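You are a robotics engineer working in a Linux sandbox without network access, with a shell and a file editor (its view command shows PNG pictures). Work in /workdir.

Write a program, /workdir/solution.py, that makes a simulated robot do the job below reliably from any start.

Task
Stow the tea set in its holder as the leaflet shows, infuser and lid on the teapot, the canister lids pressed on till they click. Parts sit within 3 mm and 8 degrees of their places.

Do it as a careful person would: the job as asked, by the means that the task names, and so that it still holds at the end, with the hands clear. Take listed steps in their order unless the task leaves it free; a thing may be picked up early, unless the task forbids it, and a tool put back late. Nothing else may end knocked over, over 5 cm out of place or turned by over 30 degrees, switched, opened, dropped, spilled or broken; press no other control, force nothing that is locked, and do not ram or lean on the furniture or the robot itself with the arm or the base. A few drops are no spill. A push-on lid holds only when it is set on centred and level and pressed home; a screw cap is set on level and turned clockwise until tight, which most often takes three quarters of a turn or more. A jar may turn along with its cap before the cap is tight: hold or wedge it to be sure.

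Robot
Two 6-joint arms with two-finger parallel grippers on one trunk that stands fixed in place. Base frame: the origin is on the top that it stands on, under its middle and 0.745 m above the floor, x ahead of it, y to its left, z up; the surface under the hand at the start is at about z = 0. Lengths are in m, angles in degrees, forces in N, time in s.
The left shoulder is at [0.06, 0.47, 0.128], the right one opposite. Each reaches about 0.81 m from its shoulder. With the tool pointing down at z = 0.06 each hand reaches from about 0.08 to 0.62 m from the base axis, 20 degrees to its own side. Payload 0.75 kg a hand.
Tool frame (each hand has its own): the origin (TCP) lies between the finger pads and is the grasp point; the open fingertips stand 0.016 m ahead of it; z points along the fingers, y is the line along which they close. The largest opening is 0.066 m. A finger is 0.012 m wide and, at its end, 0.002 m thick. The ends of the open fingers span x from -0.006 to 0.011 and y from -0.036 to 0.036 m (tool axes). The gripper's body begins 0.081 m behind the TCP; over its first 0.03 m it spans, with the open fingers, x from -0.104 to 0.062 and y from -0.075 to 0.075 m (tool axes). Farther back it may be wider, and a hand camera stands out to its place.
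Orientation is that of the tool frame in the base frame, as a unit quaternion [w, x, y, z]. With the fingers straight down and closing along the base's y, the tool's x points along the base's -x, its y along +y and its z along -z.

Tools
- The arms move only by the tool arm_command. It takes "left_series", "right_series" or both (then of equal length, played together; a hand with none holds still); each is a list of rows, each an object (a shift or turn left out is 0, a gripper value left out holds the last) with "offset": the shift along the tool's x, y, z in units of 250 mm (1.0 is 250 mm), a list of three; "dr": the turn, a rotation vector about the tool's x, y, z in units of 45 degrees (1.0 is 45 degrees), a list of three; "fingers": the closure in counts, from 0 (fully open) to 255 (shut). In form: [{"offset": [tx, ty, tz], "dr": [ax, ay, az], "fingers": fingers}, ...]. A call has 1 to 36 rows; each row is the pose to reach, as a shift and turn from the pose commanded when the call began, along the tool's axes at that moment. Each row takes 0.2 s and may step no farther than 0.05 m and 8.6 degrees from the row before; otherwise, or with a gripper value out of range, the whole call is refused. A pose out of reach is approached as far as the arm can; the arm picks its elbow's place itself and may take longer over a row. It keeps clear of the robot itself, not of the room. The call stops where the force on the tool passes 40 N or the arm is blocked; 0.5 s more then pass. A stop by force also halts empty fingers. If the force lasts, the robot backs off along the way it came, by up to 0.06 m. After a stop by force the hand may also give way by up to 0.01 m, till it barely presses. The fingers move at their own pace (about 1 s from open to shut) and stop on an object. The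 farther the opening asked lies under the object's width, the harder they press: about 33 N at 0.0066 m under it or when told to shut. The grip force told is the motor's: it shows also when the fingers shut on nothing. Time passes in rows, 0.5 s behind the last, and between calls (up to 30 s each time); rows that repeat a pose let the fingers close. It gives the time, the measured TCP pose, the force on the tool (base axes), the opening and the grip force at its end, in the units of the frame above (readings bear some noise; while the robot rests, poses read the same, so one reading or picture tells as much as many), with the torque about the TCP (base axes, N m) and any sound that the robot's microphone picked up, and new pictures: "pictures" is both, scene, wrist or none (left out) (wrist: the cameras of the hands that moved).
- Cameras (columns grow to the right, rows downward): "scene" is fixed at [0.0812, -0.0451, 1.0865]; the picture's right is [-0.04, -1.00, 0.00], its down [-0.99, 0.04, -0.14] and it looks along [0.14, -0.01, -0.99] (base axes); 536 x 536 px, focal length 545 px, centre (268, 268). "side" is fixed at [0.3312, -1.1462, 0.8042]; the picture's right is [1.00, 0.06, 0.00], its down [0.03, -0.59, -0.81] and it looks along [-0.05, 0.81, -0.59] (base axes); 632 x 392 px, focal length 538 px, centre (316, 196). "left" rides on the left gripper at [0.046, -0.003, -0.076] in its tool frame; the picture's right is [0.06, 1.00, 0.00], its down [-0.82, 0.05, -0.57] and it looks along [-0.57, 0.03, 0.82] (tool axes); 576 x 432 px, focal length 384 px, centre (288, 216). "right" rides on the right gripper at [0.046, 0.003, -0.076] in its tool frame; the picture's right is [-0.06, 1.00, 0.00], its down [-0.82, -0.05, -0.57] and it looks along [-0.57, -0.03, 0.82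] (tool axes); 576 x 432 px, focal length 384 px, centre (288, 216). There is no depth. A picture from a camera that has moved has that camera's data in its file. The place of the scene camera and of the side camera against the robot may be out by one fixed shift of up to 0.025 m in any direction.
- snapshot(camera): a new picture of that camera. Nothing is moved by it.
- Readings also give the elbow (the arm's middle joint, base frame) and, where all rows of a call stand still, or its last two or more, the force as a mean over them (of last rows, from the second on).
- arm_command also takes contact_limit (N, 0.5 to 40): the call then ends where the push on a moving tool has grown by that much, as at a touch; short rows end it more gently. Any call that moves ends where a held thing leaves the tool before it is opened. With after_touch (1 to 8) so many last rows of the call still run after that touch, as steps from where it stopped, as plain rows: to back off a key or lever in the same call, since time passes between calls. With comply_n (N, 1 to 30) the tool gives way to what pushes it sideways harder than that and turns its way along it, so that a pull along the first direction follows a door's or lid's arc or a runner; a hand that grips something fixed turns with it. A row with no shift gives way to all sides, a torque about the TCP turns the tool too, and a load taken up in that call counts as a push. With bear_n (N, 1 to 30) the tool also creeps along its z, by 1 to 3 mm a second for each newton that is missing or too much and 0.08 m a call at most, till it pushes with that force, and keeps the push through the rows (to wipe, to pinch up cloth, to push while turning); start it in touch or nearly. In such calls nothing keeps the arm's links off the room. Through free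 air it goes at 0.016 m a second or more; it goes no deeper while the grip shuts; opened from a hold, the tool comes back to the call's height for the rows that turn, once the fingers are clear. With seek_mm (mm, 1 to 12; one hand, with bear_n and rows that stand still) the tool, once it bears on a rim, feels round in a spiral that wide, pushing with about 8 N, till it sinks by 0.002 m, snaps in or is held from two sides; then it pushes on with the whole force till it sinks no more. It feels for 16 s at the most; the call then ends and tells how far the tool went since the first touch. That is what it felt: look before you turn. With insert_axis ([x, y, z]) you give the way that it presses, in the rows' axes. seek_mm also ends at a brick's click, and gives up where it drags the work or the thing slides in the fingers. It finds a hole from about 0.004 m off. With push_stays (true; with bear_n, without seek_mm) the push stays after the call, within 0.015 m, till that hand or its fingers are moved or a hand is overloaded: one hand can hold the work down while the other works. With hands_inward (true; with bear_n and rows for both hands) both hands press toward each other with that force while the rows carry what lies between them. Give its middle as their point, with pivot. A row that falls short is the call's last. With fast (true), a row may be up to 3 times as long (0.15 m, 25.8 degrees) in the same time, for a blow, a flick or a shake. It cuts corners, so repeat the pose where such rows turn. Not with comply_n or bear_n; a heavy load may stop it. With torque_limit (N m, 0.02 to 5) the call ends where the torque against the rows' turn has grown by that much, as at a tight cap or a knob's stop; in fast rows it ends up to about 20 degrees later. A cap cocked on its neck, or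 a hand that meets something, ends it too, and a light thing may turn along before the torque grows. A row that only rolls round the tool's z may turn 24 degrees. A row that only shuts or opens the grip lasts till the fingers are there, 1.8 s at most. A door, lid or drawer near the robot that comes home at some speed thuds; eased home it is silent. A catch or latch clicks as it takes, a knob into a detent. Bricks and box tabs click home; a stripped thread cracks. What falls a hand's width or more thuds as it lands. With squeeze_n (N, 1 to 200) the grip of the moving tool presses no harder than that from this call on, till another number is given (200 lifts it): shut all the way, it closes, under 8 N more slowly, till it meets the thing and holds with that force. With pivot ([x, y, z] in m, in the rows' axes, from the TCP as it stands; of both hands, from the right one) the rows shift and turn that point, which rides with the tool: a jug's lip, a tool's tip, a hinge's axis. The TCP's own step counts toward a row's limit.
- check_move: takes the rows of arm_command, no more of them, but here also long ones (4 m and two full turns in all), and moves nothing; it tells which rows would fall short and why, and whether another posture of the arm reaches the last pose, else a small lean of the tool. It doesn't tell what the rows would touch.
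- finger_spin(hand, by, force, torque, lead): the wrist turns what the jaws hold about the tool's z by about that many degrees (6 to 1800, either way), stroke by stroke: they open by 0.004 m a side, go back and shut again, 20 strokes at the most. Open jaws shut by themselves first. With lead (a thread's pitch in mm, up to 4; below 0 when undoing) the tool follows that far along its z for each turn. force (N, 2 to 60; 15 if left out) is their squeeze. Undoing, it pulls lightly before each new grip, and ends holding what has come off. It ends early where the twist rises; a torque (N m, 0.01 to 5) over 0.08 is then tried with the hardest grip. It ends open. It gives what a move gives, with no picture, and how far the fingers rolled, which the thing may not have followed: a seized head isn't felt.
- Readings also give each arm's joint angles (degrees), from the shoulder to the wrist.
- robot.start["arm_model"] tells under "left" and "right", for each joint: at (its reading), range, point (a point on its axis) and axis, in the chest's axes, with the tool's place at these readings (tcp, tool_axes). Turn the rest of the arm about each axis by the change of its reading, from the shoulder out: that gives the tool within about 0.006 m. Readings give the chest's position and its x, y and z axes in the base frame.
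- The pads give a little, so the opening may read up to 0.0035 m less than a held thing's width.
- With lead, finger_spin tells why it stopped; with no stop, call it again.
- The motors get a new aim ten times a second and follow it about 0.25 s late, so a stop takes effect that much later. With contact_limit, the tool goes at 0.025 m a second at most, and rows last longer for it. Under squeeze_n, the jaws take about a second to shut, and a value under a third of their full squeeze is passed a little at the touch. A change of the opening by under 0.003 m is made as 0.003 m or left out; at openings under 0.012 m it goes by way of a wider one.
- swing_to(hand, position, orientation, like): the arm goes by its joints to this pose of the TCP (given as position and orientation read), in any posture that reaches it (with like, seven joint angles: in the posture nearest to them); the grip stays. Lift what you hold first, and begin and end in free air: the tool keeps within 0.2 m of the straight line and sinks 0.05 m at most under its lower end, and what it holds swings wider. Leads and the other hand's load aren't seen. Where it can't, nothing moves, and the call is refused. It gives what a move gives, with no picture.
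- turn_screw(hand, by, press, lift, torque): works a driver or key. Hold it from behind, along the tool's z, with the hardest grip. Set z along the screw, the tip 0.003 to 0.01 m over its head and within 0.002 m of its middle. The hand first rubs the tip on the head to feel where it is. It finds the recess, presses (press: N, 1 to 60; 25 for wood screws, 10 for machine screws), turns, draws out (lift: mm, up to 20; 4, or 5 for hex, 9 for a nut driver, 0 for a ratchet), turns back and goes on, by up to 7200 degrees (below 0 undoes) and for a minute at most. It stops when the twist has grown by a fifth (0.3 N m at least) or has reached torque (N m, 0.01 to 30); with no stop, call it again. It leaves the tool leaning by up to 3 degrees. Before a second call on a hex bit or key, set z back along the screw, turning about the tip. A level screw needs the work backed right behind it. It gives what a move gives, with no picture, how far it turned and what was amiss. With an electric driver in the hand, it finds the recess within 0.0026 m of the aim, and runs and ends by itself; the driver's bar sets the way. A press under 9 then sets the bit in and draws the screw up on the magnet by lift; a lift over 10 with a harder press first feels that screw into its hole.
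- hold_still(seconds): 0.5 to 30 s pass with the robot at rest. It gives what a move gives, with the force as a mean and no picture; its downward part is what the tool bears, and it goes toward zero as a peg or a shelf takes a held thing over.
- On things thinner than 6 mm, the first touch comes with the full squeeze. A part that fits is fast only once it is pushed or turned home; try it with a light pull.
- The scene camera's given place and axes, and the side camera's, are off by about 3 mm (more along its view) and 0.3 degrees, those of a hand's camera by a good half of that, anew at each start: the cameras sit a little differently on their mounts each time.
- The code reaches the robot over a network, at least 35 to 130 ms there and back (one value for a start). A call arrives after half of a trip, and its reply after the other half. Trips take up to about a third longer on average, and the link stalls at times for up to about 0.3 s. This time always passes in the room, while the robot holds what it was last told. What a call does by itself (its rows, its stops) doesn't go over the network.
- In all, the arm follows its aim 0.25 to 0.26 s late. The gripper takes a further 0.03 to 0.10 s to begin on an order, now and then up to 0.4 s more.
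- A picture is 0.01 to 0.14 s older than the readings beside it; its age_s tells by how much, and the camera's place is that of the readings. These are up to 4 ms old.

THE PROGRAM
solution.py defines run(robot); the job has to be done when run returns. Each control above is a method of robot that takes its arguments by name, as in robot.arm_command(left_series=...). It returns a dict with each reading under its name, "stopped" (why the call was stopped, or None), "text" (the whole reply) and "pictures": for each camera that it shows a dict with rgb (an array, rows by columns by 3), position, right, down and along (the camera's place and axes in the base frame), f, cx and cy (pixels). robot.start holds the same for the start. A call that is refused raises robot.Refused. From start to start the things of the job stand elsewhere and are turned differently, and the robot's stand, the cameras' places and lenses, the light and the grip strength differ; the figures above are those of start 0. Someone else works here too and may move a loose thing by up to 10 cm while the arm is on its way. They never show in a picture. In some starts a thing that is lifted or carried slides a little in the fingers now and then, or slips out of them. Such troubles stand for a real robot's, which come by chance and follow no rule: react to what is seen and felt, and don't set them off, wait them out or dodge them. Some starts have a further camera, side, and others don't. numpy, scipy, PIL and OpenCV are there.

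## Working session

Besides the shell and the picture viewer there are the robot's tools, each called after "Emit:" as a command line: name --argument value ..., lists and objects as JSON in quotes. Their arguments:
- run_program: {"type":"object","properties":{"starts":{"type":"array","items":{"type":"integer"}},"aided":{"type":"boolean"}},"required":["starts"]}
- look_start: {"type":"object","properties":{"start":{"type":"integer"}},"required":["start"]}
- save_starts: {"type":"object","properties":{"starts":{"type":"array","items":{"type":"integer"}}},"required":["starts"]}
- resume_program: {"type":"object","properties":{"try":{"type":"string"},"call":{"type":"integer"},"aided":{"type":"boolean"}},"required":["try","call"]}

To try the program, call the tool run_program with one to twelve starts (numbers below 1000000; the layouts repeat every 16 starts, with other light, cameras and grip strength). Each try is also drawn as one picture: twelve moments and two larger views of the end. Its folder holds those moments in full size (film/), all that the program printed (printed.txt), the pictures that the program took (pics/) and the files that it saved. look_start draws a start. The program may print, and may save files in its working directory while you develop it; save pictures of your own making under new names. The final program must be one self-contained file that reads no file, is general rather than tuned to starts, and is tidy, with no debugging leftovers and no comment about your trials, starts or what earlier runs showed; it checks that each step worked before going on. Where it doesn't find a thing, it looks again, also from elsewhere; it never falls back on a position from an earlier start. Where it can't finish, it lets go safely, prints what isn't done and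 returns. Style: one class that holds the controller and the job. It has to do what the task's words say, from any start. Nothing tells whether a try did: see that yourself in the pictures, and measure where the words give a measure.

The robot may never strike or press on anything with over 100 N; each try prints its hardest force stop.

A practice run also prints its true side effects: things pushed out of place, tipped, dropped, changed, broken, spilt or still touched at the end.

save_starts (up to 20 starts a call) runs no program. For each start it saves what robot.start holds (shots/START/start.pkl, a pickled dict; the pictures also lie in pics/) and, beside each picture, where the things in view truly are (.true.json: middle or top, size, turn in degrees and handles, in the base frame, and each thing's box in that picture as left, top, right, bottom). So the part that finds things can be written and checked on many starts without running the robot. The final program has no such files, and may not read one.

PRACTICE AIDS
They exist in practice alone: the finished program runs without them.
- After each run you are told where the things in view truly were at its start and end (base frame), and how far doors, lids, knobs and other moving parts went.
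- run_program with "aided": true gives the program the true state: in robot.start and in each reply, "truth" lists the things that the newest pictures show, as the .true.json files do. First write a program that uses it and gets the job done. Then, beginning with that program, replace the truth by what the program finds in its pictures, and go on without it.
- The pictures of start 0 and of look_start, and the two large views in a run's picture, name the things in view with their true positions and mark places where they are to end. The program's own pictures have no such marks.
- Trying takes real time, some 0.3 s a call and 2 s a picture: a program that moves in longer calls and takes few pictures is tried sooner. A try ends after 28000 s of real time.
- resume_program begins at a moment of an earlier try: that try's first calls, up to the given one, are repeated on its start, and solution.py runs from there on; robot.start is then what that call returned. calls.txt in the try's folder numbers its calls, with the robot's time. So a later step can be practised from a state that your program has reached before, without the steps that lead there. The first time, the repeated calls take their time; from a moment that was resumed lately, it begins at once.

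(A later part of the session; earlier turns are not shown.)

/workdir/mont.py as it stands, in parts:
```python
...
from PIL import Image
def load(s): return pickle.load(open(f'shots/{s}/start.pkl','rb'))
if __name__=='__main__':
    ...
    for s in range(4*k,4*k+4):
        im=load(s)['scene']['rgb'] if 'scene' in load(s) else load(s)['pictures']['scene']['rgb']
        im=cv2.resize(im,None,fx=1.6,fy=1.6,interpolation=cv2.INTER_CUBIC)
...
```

View /workdir/v/m0.png

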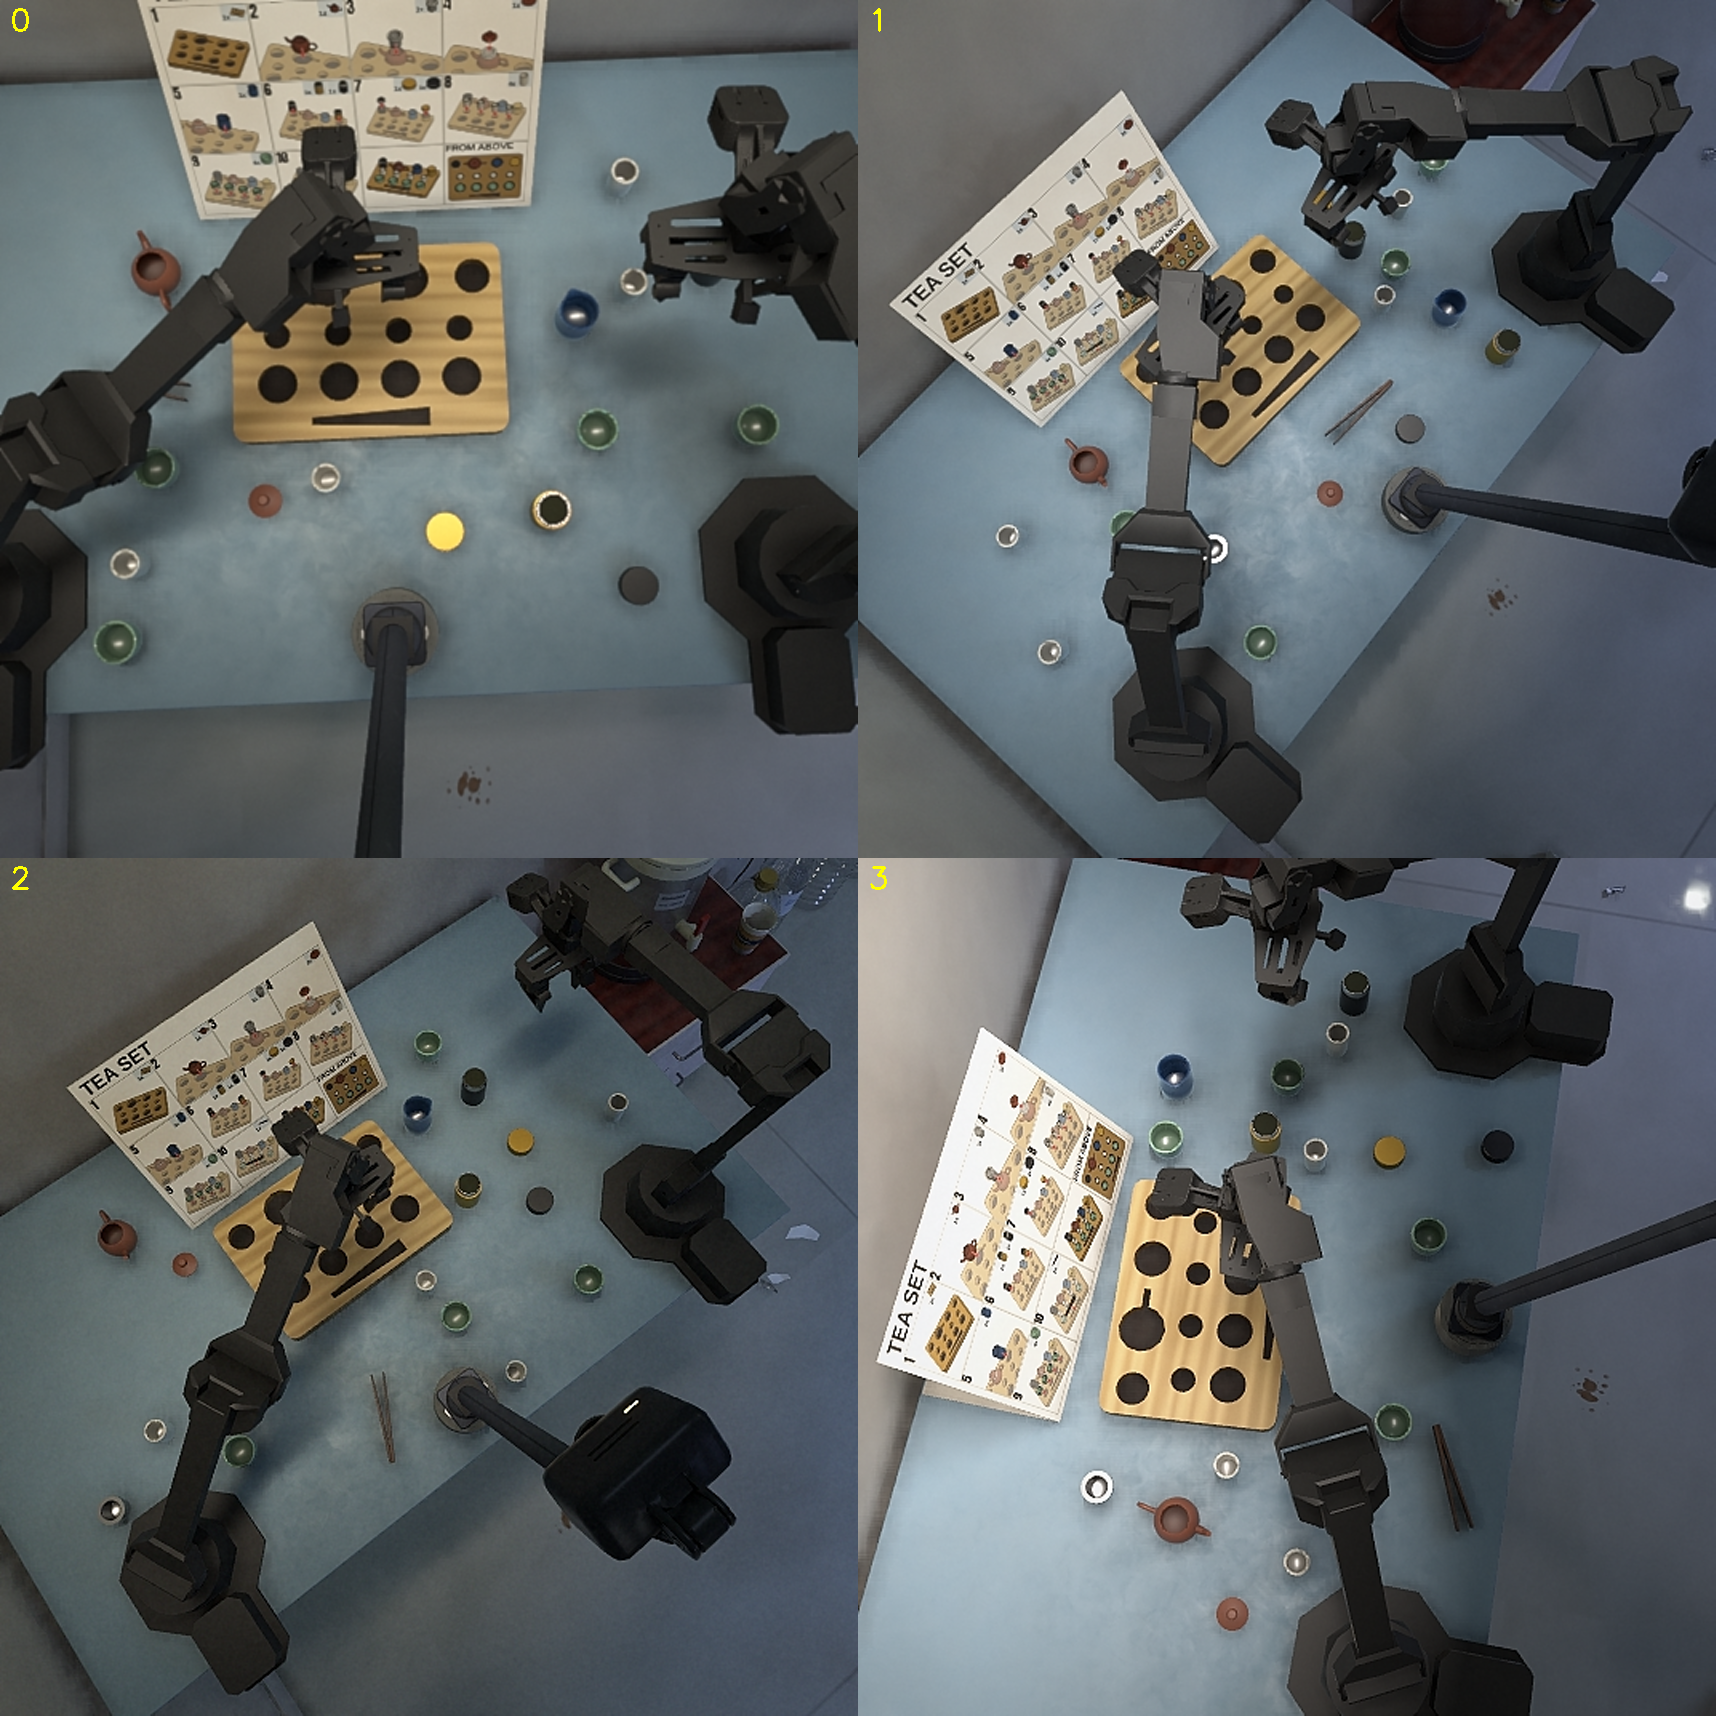

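View /workdir/v/m1.png

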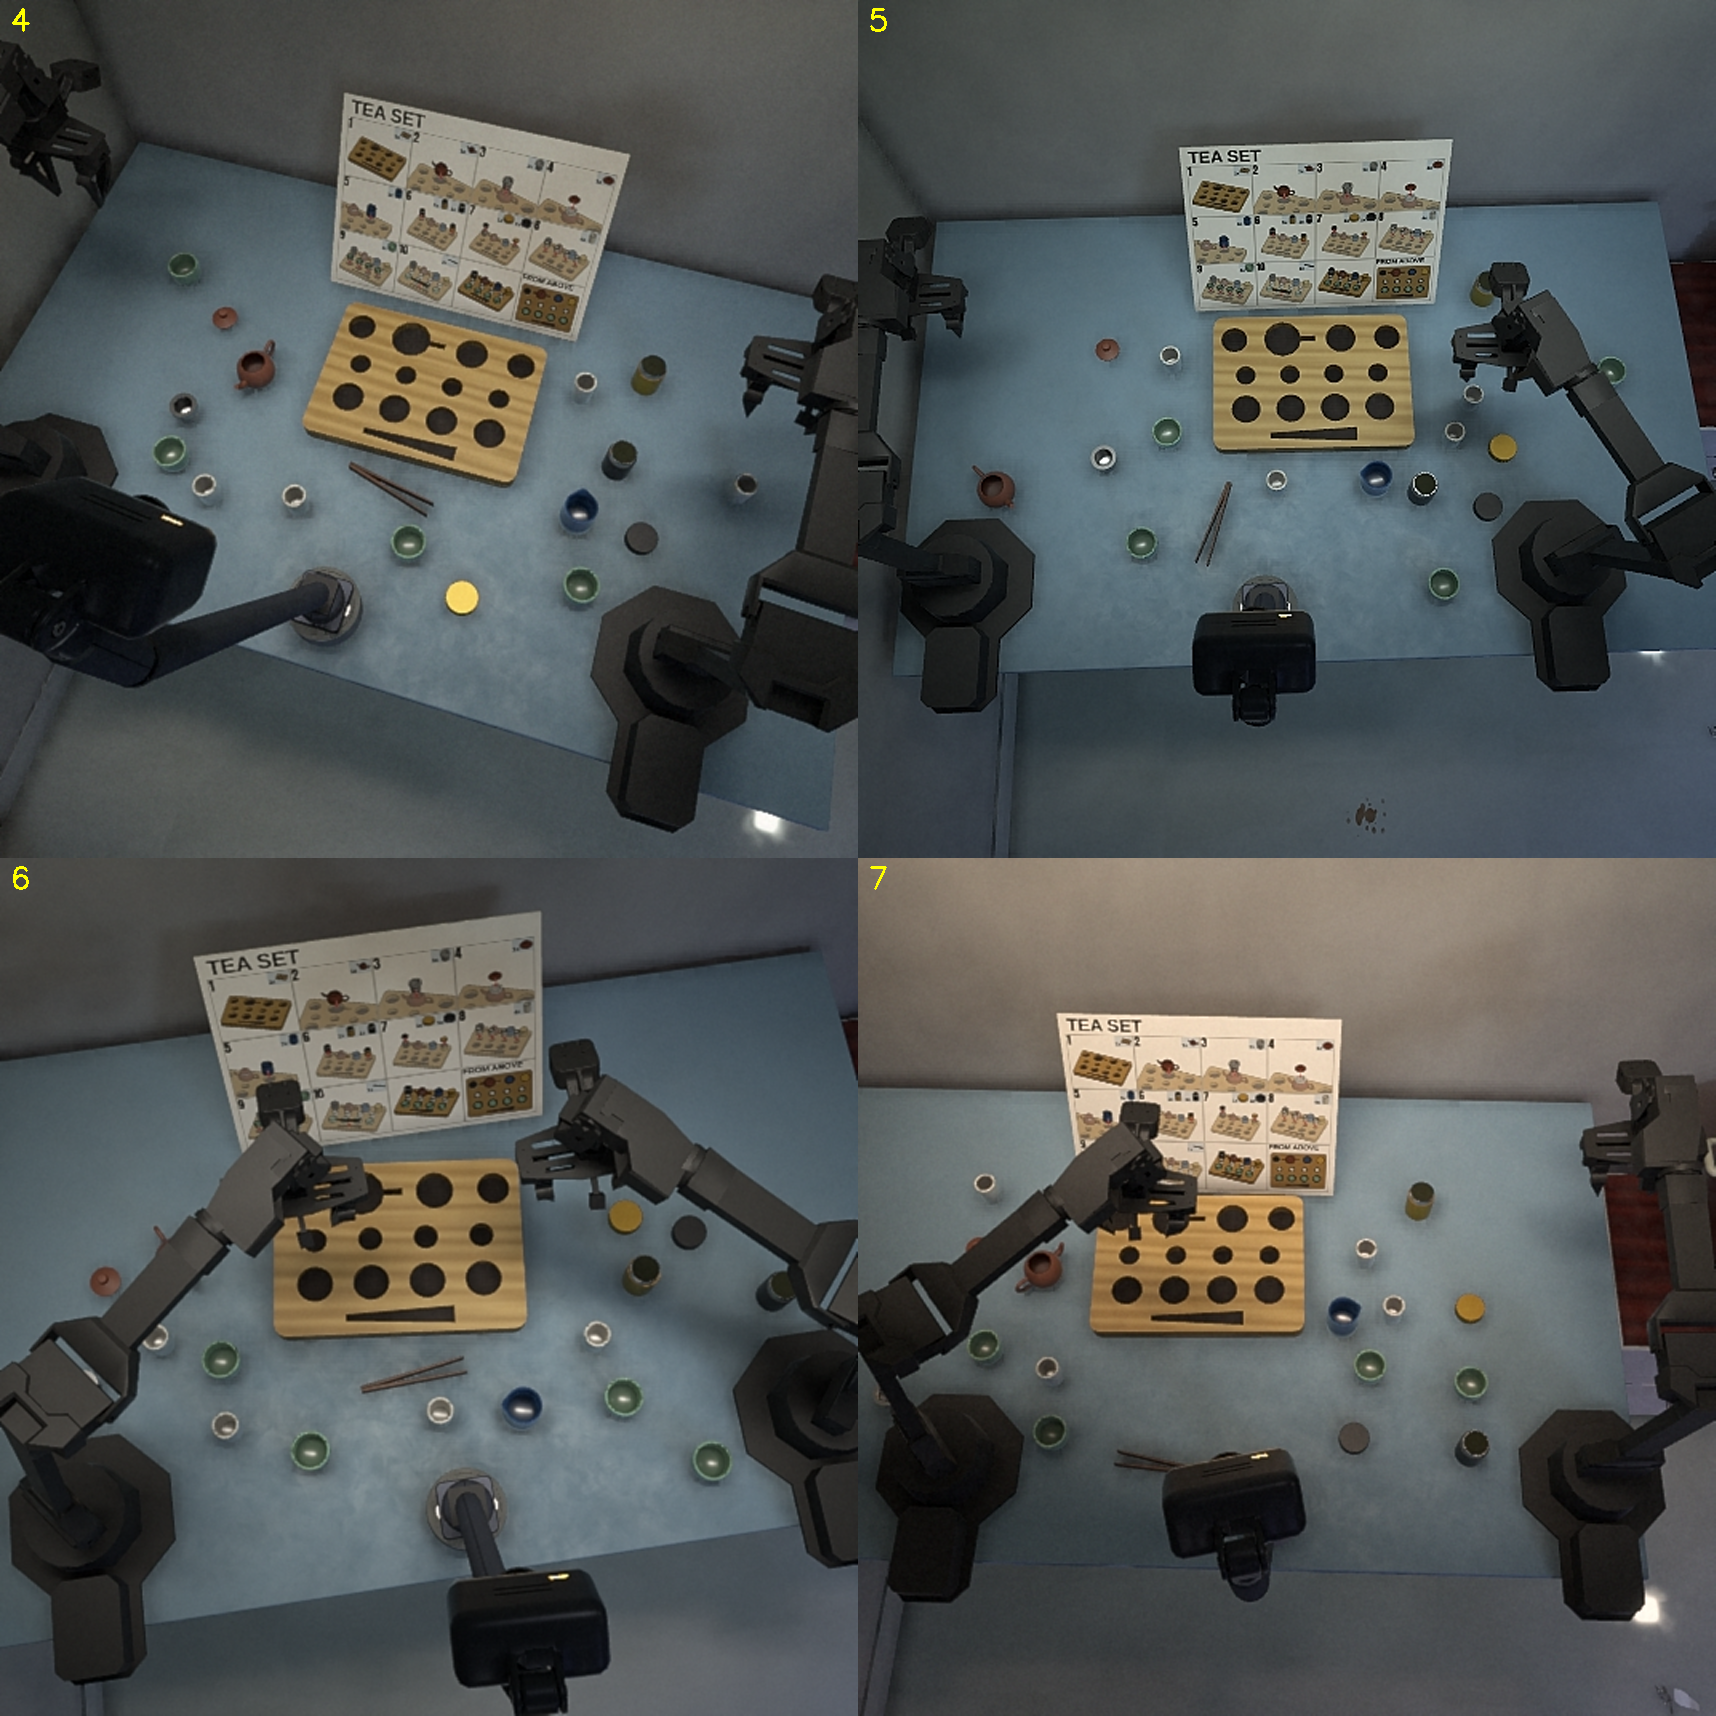

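View /workdir/v/m2.png

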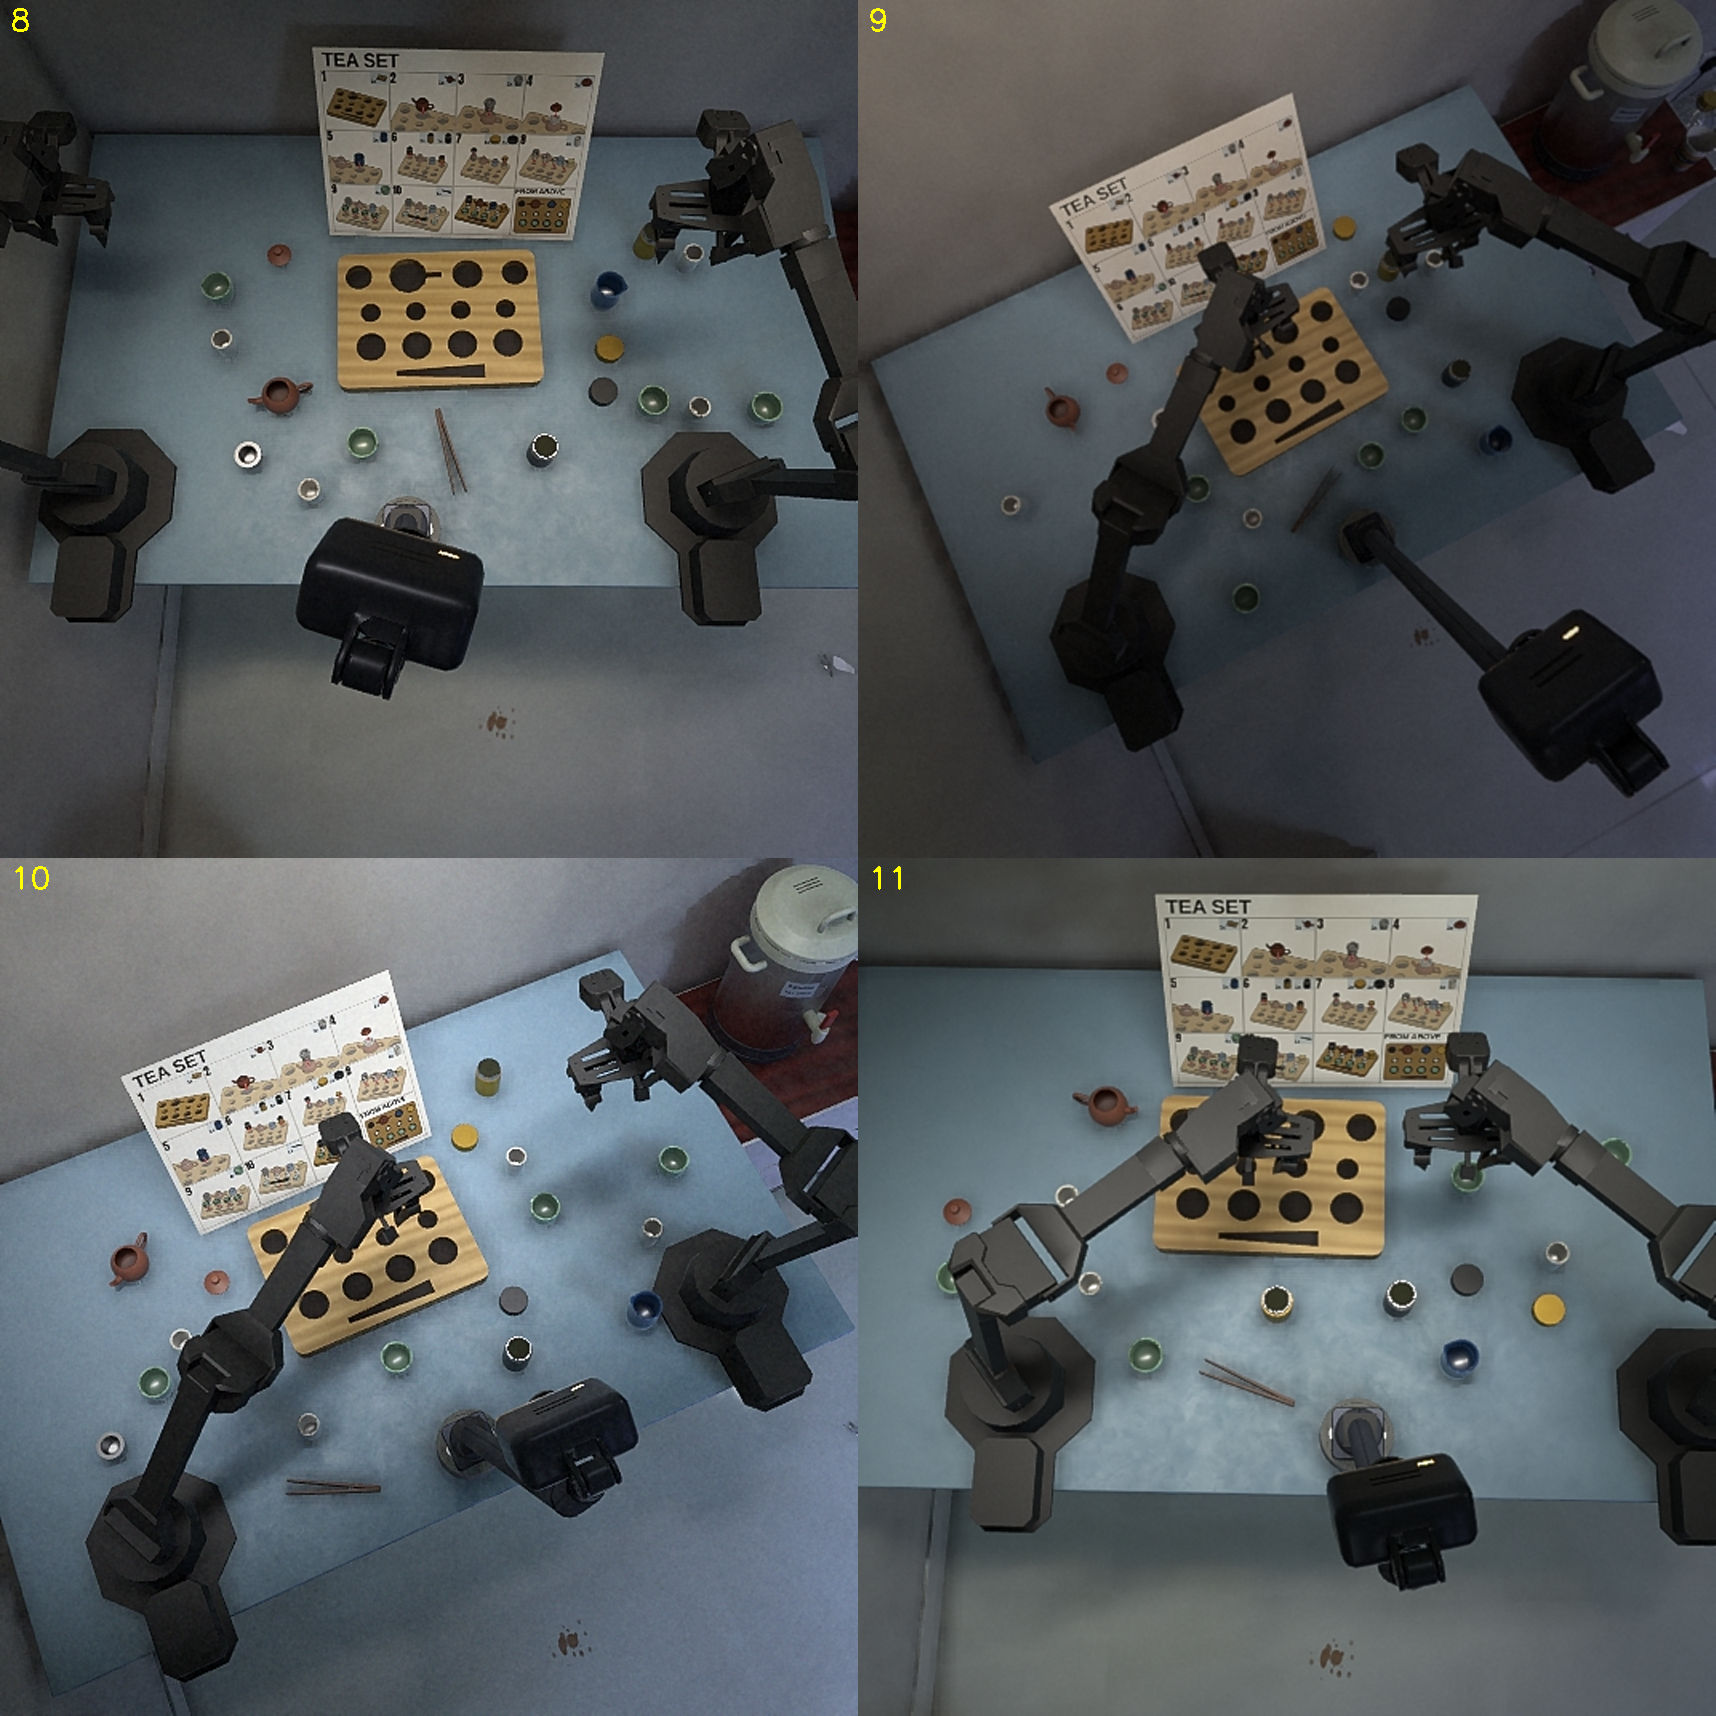

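View /workdir/v/m3.png

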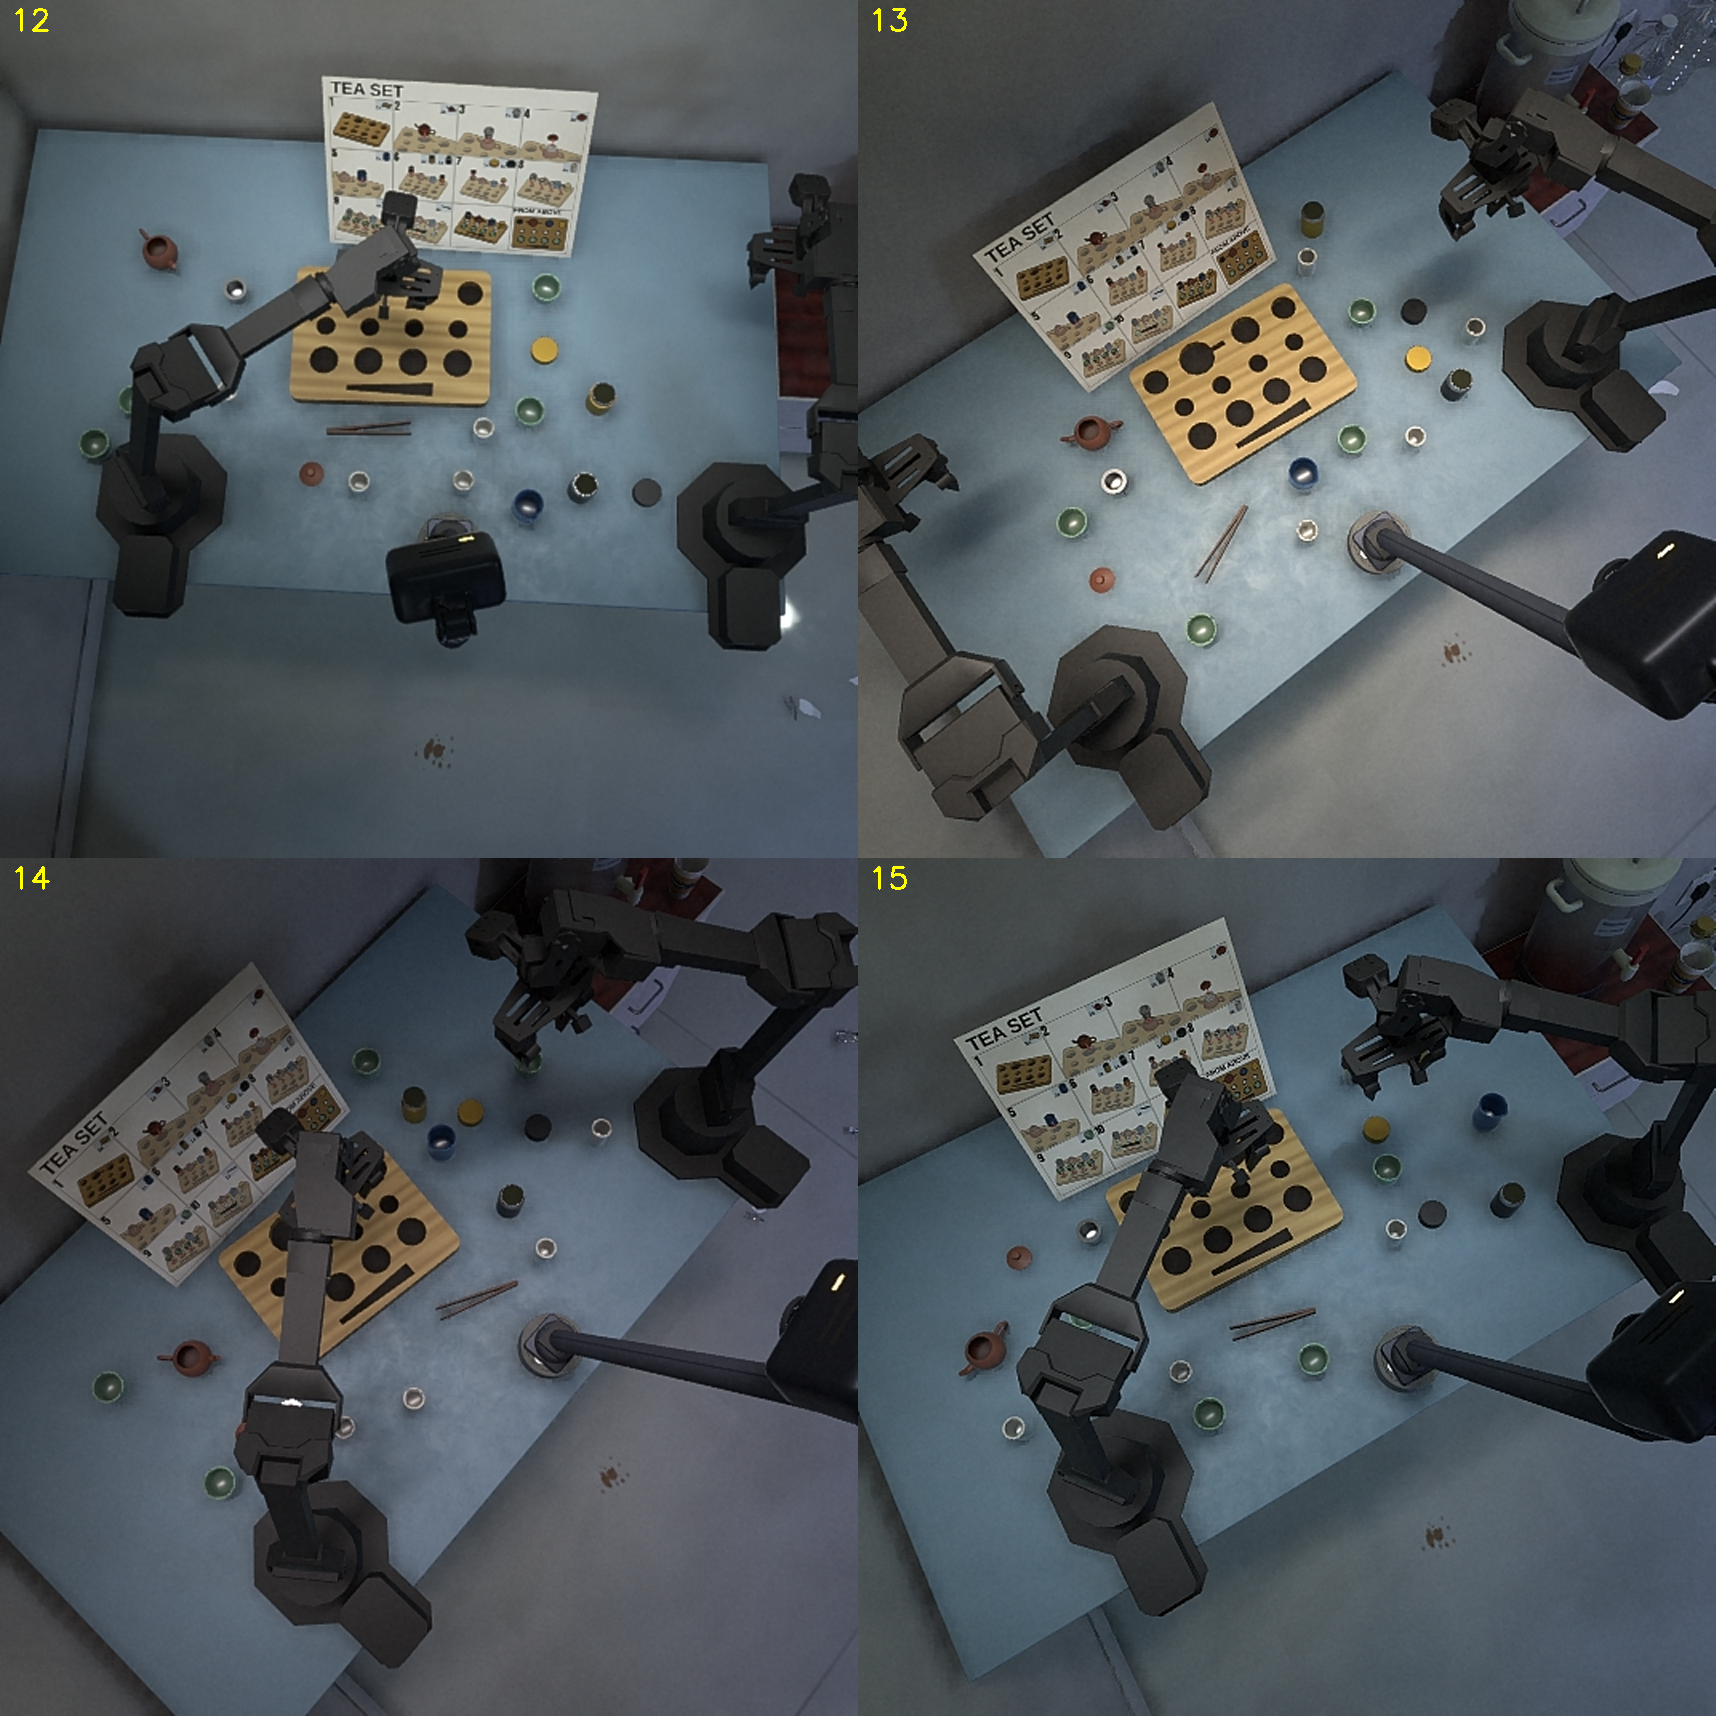

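```bash
cd /workdir; cat > tt.py <<'EOF'
import json,pickle,numpy as np,glob
for s in range(16):
    d=pickle.load(open(f'shots/{s}/start.pkl','rb'))
    T={}
    for f in glob.glob(f'shots/{s}/pics/*.true.json'):
        for t in json.load(open(f))['things']:
            T[(t['name'],tuple(t['centre']))]=t
    print(s, list(d['pictures']), 'L',d['left_position'],'R',d['right_position'], 'f',d['pictures']['scene']['f'],d['pictures']['scene']['rgb'].shape, d['pictures']['scene']['position'],d['pictures']['left']['f'],d['pictures']['left']['rgb'].shape, d['chest position'], d['arm_model']['left']['point'][1])
    print('   ', '; '.join(f"{t['name'].replace('tea ','')[:9]} {t['centre'][0]:.2f},{t['centre'][1]:.2f}"+(f" y{t['yaw']:.0f} {t['size']}" if 'holder' in t['name'] else '') for t in sorted(T.values(),key=lambda t:t['name'])))
EOF
python3 tt.py
```

```text
0 ['scene', 'right', 'left', 'side'] L [0.3519, 0.0286, 0.2184] R [0.3057, -0.2868, 0.3411] f 545.1 (536, 536, 3) [ 0.0812 -0.0451  1.0865] 384.0 (432, 576, 3) [0.0001, -0.0, 0.1279] [0.06, 0.47, 0.0]
    aroma cup 0.09,0.31; aroma cup 0.18,0.07; aroma cup 0.54,-0.30; aroma cup 0.40,-0.30; black can 0.42,-0.41; clay teap 0.45,0.28; gold cani 0.13,-0.19; pair of t 0.31,0.31; tasting c 0.00,0.32; tasting c 0.20,0.28; tasting c 0.23,-0.25; tasting c 0.22,-0.44; infuser 0.24,0.36; pitcher 0.36,-0.23; set holde 0.35,0.02 y-90 [0.33, 0.236, 0.03]; teapot li 0.16,0.15
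1 ['scene', 'right', 'left', 'side'] L [0.3449, 0.0693, 0.2156] R [0.3067, -0.1764, 0.2851] f 442.1 (536, 536, 3) [0.0706 0.2302 1.129 ] 384.0 (432, 576, 3) [-0.0, 0.0, 0.128] [0.06, 0.47, 0.0]
    aroma cup 0.27,0.51; aroma cup 0.43,0.44; aroma cup 0.33,-0.38; aroma cup 0.24,-0.23; black can 0.35,-0.28; clay teap 0.43,0.28; gold cani 0.04,-0.29; pair of t 0.15,-0.06; tasting c 0.05,0.31; tasting c 0.31,0.31; tasting c 0.27,-0.29; tasting c 0.34,-0.48; infuser 0.19,0.25; pitcher 0.15,-0.28; set holde 0.37,-0.02 y-93 [0.33, 0.236, 0.03]; teapot li 0.11,0.07
2 ['scene', 'right', 'left', 'side'] L [0.2871, -0.007, 0.2147] R [0.3942, -0.4685, 0.203] f 446.7 (536, 536, 3) [-0.0432  0.1013  1.1615] 384.0 (432, 576, 3) [0.0001, -0.0, 0.1279] [0.06, 0.47, 0.0]
    aroma cup 0.19,-0.06; aroma cup 0.25,0.40; aroma cup -0.01,-0.09; aroma cup 0.24,-0.51; black can 0.41,-0.34; clay teap 0.56,0.29; gold cani 0.27,-0.21; pair of t 0.06,0.12; tasting c 0.15,0.32; tasting c 0.11,-0.07; tasting c 0.03,-0.28; tasting c 0.53,-0.33; infuser 0.19,0.52; pitcher 0.43,-0.23; set holde 0.36,-0.00 y-89 [0.33, 0.236, 0.03]; teapot li 0.46,0.23
3 ['scene', 'right', 'left', 'side'] L [0.2871, 0.0098, 0.2157] R [0.3066, -0.2851, 0.3278] f 646.0 (536, 536, 3) [0.1876 0.3708 1.4049] 384.0 (432, 576, 3) [0.0001, -0.0001, 0.128] [0.06, 0.47, 0.0]
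    aroma cup 0.18,0.36; aroma cup 0.29,0.26; aroma cup 0.25,-0.19; aroma cup 0.25,-0.37; black can 0.24,-0.45; clay teap 0.34,0.34; gold cani 0.33,-0.21; pair of t -0.00,0.22; tasting c 0.09,0.16; tasting c 0.08,-0.10; tasting c 0.32,-0.30; tasting c 0.47,-0.18; infuser 0.45,0.32; pitcher 0.47,-0.27; set holde 0.37,0.05 y-86 [0.33, 0.236, 0.03]; teapot li 0.25,0.44
4 ['scene', 'right', 'left', 'side'] L [0.3958, 0.4706, 0.2648] R [0.3201, -0.4824, 0.2723] f 487.6 (536, 536, 3) [-0.1764 -0.2069  1.1121] 384.0 (432, 576, 3) [0.0001, 0.0, 0.128] [0.06, 0.47, 0.0]
    aroma cup 0.11,0.22; aroma cup 0.13,0.09; aroma cup 0.43,-0.27; aroma cup 0.33,-0.52; black can 0.32,-0.34; clay teap 0.32,0.23; gold cani 0.48,-0.36; pair of t 0.20,-0.03; tasting c 0.15,0.29; tasting c 0.46,0.41; tasting c 0.12,-0.08; tasting c 0.13,-0.33; infuser 0.22,0.31; pitcher 0.23,-0.30; set holde 0.36,-0.04 y-90 [0.33, 0.236, 0.03]; teapot li 0.40,0.32
5 ['scene', 'right', 'left', 'side'] L [0.3955, 0.4715, 0.2336] R [0.2995, -0.3421, 0.2405] f 571.8 (536, 536, 3) [-0.182  -0.0214  1.4738] 384.0 (432, 576, 3) [-0.0001, 0.0001, 0.1281] [0.06, 0.47, 0.0]
    aroma cup 0.20,-0.02; aroma cup 0.42,0.15; aroma cup 0.34,-0.35; aroma cup 0.27,-0.32; black can 0.18,-0.26; clay teap 0.21,0.43; gold cani 0.54,-0.40; pair of t 0.14,0.08; tasting c 0.11,0.19; tasting c 0.29,0.15; tasting c 0.38,-0.59; tasting c 0.03,-0.28; infuser 0.25,0.26; pitcher 0.20,-0.18; set holde 0.38,-0.09 y-91 [0.33, 0.236, 0.03]; teapot li 0.45,0.26
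6 ['scene', 'right', 'left', 'side'] L [0.3245, 0.1399, 0.2567] R [0.3105, -0.1689, 0.2834] f 690.9 (536, 536, 3) [-0.0926  0.0568  1.4514] 384.0 (432, 576, 3) [-0.0002, -0.0001, 0.1279] [0.06, 0.47, 0.0]
    aroma cup 0.15,0.28; aroma cup 0.27,0.36; aroma cup 0.19,-0.20; aroma cup 0.12,0.01; black can 0.22,-0.45; clay teap 0.38,0.33; gold cani 0.27,-0.28; pair of t 0.18,0.04; tasting c 0.23,0.28; tasting c 0.10,0.18; tasting c 0.01,-0.31; tasting c 0.11,-0.22; infuser 0.23,0.46; pitcher 0.11,-0.09; set holde 0.35,0.04 y-96 [0.33, 0.236, 0.03]; teapot li 0.37,0.43
7 ['scene', 'right', 'left', 'side'] L [0.31, 0.1714, 0.2869] R [0.3961, -0.4685, 0.2772] f 594.5 (536, 536, 3) [-0.2475 -0.0311  1.4112] 384.0 (432, 576, 3) [0.0001, 0.0001, 0.128] [0.06, 0.47, 0.0]
    aroma cup 0.19,0.33; aroma cup 0.51,0.47; aroma cup 0.40,-0.14; aroma cup 0.31,-0.18; black can 0.09,-0.29; clay teap 0.36,0.37; gold cani 0.50,-0.23; pair of t 0.06,0.16; tasting c 0.23,0.44; tasting c 0.10,0.32; tasting c 0.19,-0.30; tasting c 0.22,-0.15; infuser 0.15,0.57; pitcher 0.29,-0.10; set holde 0.38,0.12 y-88 [0.33, 0.236, 0.03]; teapot li 0.41,0.48
8 ['scene', 'right', 'left', 'side'] L [0.3944, 0.4688, 0.2016] R [0.3128, -0.3566, 0.3122] f 449.7 (536, 536, 3) [-0.1379 -0.034   1.1458] 384.0 (432, 576, 3) [0.0001, -0.0, 0.1281] [0.06, 0.47, 0.0]
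    aroma cup 0.30,0.30; aroma cup 0.06,0.15; aroma cup 0.19,-0.45; aroma cup 0.46,-0.47; black can 0.12,-0.21; clay teap 0.22,0.20; gold cani 0.49,-0.40; pair of t 0.13,-0.06; tasting c 0.40,0.32; tasting c 0.14,0.07; tasting c 0.20,-0.56; tasting c 0.21,-0.39; infuser 0.12,0.25; pitcher 0.40,-0.32; set holde 0.35,-0.05 y-88 [0.33, 0.236, 0.03]; teapot li 0.47,0.23
9 ['scene', 'right', 'left', 'side'] L [0.3509, 0.0347, 0.2153] R [0.3373, -0.2473, 0.2653] f 385.3 (536, 536, 3) [0.0643 0.1299 1.1474] 384.0 (432, 576, 3) [0.0001, 0.0, 0.1279] [0.06, 0.47, 0.0]
    aroma cup 0.12,0.16; aroma cup 0.33,0.53; aroma cup 0.42,-0.21; aroma cup 0.40,-0.36; black can 0.19,-0.29; clay teap 0.46,0.39; gold cani 0.43,-0.28; pair of t 0.10,0.05; tasting c 0.21,0.23; tasting c 0.01,0.23; tasting c 0.15,-0.18; tasting c 0.12,-0.08; infuser 0.35,0.23; pitcher 0.04,-0.29; set holde 0.33,0.00 y-87 [0.33, 0.236, 0.03]; teapot li 0.48,0.27
10 ['scene', 'right', 'left', 'side'] L [0.2879, 0.0234, 0.2573] R [0.3102, -0.3486, 0.317] f 595.6 (536, 536, 3) [-0.2058  0.1571  1.4603] 384.0 (432, 576, 3) [-0.0, -0.0, 0.1281] [0.06, 0.47, 0.0]
    aroma cup 0.12,0.21; aroma cup 0.32,0.34; aroma cup 0.39,-0.27; aroma cup 0.19,-0.41; black can 0.10,-0.12; clay teap 0.49,0.37; gold cani 0.56,-0.29; pair of t 0.03,0.21; tasting c 0.28,0.40; tasting c 0.17,0.05; tasting c 0.29,-0.51; tasting c 0.30,-0.27; infuser 0.21,0.49; pitcher 0.08,-0.34; set holde 0.35,0.02 y-90 [0.33, 0.236, 0.03]; teapot li 0.40,0.26
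11 ['scene', 'right', 'left', 'side'] L [0.3204, 0.1477, 0.2182] R [0.3335, -0.1131, 0.2173] f 652.4 (536, 536, 3) [-0.1474  0.0924  1.4825] 384.0 (432, 576, 3) [0.0001, -0.0, 0.1278] [0.06, 0.47, 0.0]
    aroma cup 0.33,0.41; aroma cup 0.20,0.37; aroma cup 0.26,-0.28; aroma cup 0.48,-0.19; black can 0.19,-0.06; clay teap 0.48,0.37; gold cani 0.18,0.11; pair of t 0.07,0.15; tasting c 0.21,0.57; tasting c 0.10,0.29; tasting c 0.41,-0.37; tasting c 0.38,-0.16; infuser 0.20,0.47; pitcher 0.11,-0.14; set holde 0.38,0.12 y-91 [0.33, 0.236, 0.03]; teapot li 0.32,0.58
12 ['scene', 'right', 'left', 'side'] L [0.3323, 0.1161, 0.2163] R [0.3949, -0.4718, 0.2077] f 597.2 (536, 536, 3) [-0.204   0.0212  1.549 ] 384.0 (432, 576, 3) [0.0002, 0.0001, 0.1283] [0.06, 0.47, 0.0]
    aroma cup 0.23,0.37; aroma cup 0.09,0.15; aroma cup 0.19,-0.05; aroma cup 0.10,-0.02; black can 0.10,-0.21; clay teap 0.48,0.52; gold cani 0.25,-0.24; pair of t 0.19,0.14; tasting c 0.13,0.58; tasting c 0.21,0.53; tasting c 0.44,-0.14; tasting c 0.23,-0.12; infuser 0.41,0.38; pitcher 0.07,-0.12; set holde 0.35,0.11 y-89 [0.33, 0.236, 0.03]; teapot li 0.11,0.23
13 ['scene', 'right', 'left', 'side'] L [0.396, 0.471, 0.2477] R [0.2831, -0.3656, 0.2544] f 395.9 (536, 536, 3) [0.0216 0.1685 1.0798] 384.0 (432, 576, 3) [0.0001, -0.0, 0.1281] [0.06, 0.47, 0.0]
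    aroma cup 0.08,0.08; aroma cup 0.10,-0.15; aroma cup 0.47,-0.21; aroma cup 0.19,-0.36; black can 0.13,-0.28; clay teap 0.43,0.27; gold cani 0.53,-0.27; pair of t 0.15,0.20; tasting c 0.32,0.38; tasting c 0.06,0.31; tasting c 0.33,-0.23; tasting c 0.16,-0.07; infuser 0.34,0.29; pitcher 0.16,0.03; set holde 0.36,0.01 y-95 [0.33, 0.236, 0.03]; teapot li 0.22,0.39
14 ['scene', 'right', 'left', 'side'] L [0.3421, 0.0842, 0.2161] R [0.2727, -0.2263, 0.3283] f 441.2 (536, 536, 3) [0.0497 0.234  1.1507] 384.0 (432, 576, 3) [-0.0001, 0.0, 0.1281] [0.06, 0.47, 0.0]
    aroma cup 0.16,0.31; aroma cup 0.11,0.21; aroma cup 0.11,-0.11; aroma cup 0.17,-0.33; black can 0.20,-0.14; clay teap 0.41,0.39; gold cani 0.44,-0.16; pair of t 0.14,0.01; tasting c 0.24,0.49; tasting c 0.47,0.51; tasting c 0.34,-0.35; tasting c 0.55,-0.17; infuser 0.23,0.35; pitcher 0.35,-0.14; set holde 0.36,0.11 y-99 [0.33, 0.236, 0.03]; teapot li 0.27,0.42
15 ['scene', 'right', 'left', 'side'] L [0.3293, 0.1263, 0.2172] R [0.3236, -0.1394, 0.2458] f 436.1 (536, 536, 3) [-0.0634  0.2524  1.1135] 384.0 (432, 576, 3) [0.0001, -0.0001, 0.128] [0.06, 0.47, 0.0]
    aroma cup 0.20,0.56; aroma cup 0.15,0.31; aroma cup 0.47,-0.19; aroma cup 0.18,-0.09; black can 0.14,-0.28; clay teap 0.34,0.56; gold cani 0.46,-0.31; pair of t 0.16,0.15; tasting c 0.31,0.40; tasting c 0.08,0.30; tasting c 0.29,-0.14; tasting c 0.07,0.13; infuser 0.43,0.34; pitcher 0.29,-0.34; set holde 0.37,0.12 y-91 [0.33, 0.236, 0.03]; teapot li 0.46,0.46
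```

```bash
cd /workdir; mkdir -p dev; cat > dev/base.py <<'EOF'
import numpy as np, pickle, os, sys, time
from scipy.spatial.transform import Rotation as Rot
DOWN = np.diag([-1.0, 1.0, -1.0])
def quat2R(q): return Rot.from_quat([q[1], q[2], q[3], q[0]]).as_matrix()
def R2quat(R):
    x, y, z, w = Rot.from_matrix(R).as_quat(); return [w, x, y, z]
def down(yaw, pitch=0.0, roll=0.0):
    return Rot.from_euler('z', yaw, degrees=True).as_matrix() @ DOWN @ Rot.from_euler('yx', [pitch, roll], degrees=True).as_matrix()
class X:
    def __init__(s, robot):
        s.robot = robot; s.r = robot.start; s.log = [('start', None, robot.start)]
        s.cmd = {h: s.pose(h) for h in ('left', 'right')}
    def pose(s, h): return np.array(s.r[h + '_position']), quat2R(s.r[h + '_orientation'])
    def rec(s, tag, r):
        if 'left_position' in r: s.r = r
        s.log.append((tag, {h: (c[0].copy(), c[1].copy()) for h, c in s.cmd.items()}, dict(r))); return r
    def rows(s, h, p, R, step=0.03, rstep=7.0, fingers=None, hold=0):
        p0, R0 = s.cmd[h]
        d = R0.T @ (np.array(p) - p0); w = Rot.from_matrix(R0.T @ R).as_rotvec()
        n = int(max(1, np.ceil(np.linalg.norm(d) / step), np.ceil(np.degrees(np.linalg.norm(w)) / rstep)))
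        rows = [dict(offset=list(d * k / n / 0.25), dr=list(np.degrees(w) * k / n / 45)) for k in list(range(1, n + 1)) + [n] * hold]
        if fingers is not None:
            for r in rows: r['fingers'] = fingers
        return rows
    def move(s, h, p, R, tag='move', step=0.03, fingers=None, hold=0, **kw):
        r = s.robot.arm_command(**{h + '_series': s.rows(h, p, R, step=step, fingers=fingers, hold=hold)}, **kw)
        s.cmd[h] = (np.array(p, float), R)
        s.rec(tag, r)
        pp, RR = s.pose(h)
        print(tag, h, 't', r['time'], 'err mm', np.round((pp - p) * 1e3, 1), 'deg', np.round(np.degrees(Rot.from_matrix(RR @ R.T).as_rotvec()), 2), 'F', r[h + '_force'], 'w', r[h+'_grip_width'], r[h+'_grip_force'], r['stopped'])
        return r
    def swing(s, h, p, R, tag='swing'):
        r = s.robot.swing_to(hand=h, position=list(map(float, p)), orientation=R2quat(R))
        s.cmd[h] = (np.array(p, float), R); s.rec(tag, r)
        pp, RR = s.pose(h)
        print(tag, h, 't', r['time'], 'err mm', np.round((pp - p) * 1e3, 1), 'deg', np.round(np.degrees(Rot.from_matrix(RR @ R.T).as_rotvec()), 2), r['stopped'])
        return r
    def snap(s, cam, tag='snap'): return s.rec(tag, s.robot.snapshot(camera=cam))
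    def save(s): pickle.dump(s.log, open('log.pkl', 'wb'))
EOF
cat dev/base.py - > solution.py <<'EOF'
def run(robot):
    x = X(robot)
    print(os.getcwd(), os.listdir('.'), os.path.exists('/workdir/dev/base.py'), sys.version)
    try:
        r = x.swing('right', [0.2, -0.55, 0.25], down(0)); print(r['text'])
        r = x.swing('left', [0.2, 0.55, 0.25], down(0))
        r = x.snap('scene'); print(r['text'], r.keys())
        x.snap('side')
        x.move('left', [0.25, 0.02, 0.25], down(0), pictures='wrist')
        print(x.r['text'])
        print(robot.check_move(left_series=x.rows('left', [0.7, -0.2, 0.1], down(0), step=1)))
        for y in (0.12, 0.02, -0.08):
            x.move('left', [0.38, y, 0.22], down(0, 15), tag='leaf', pictures='wrist')
        for y in (-0.13,-0.03, 0.07, 0.17):
            x.move('left', [0.42, y, 0.15], down(0, 0), tag='leaf', pictures='wrist')
        x.move('left', [0.3, 0.02, 0.2], down(0, -25), pictures='wrist')
        x.move('left', [0.25, 0.02, 0.15], down(0), pictures='wrist')
        x.move('left', [0.25, 0.02, 0.10], down(0), pictures='wrist')
        x.move('left', [0.35, 0.1, 0.10], down(-45), pictures='wrist')
        x.move('left', [0.35, 0.1, 0.10], down(-90), pictures='wrist')
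        x.move('left', [0.35, -0.05, 0.12], down(-135), pictures='wrist')
        x.move('left', [0.35, -0.05, 0.12], down(-45), pictures='wrist')
        x.move('left', [0.30, -0.05, 0.12], down(45), pictures='wrist')
        for t in robot.start['truth']:
            print(t)
        for p in ([0.445,0.279],[0.238,0.357],[0.16,0.152],[0.311,0.314],[0.203,0.278],[0.181,0.074]):
            x.move('left', [p[0]-0.02,p[1],0.13], down(0), pictures='wrist')
            x.move('left', [p[0]-0.04,p[1],0.08], down(0), pictures='wrist')
            x.move('left', [p[0]-0.02,p[1],0.13], down(0))
        x.move('left', [0.2, 0.55, 0.25], down(0))
        for p in ([0.365,-0.233],[0.425,-0.406],[0.132,-0.187],[0.11,-0.06],[0.045,-0.29]):
            x.move('right', [p[0]-0.02,p[1],0.14], down(0), pictures='wrist')
            x.move('right', [p[0]-0.04,p[1],0.09], down(0), pictures='wrist')
            x.move('right', [p[0]-0.02,p[1],0.14], down(0))
    finally:
        x.save()
EOF
```

```text
(no output)
```

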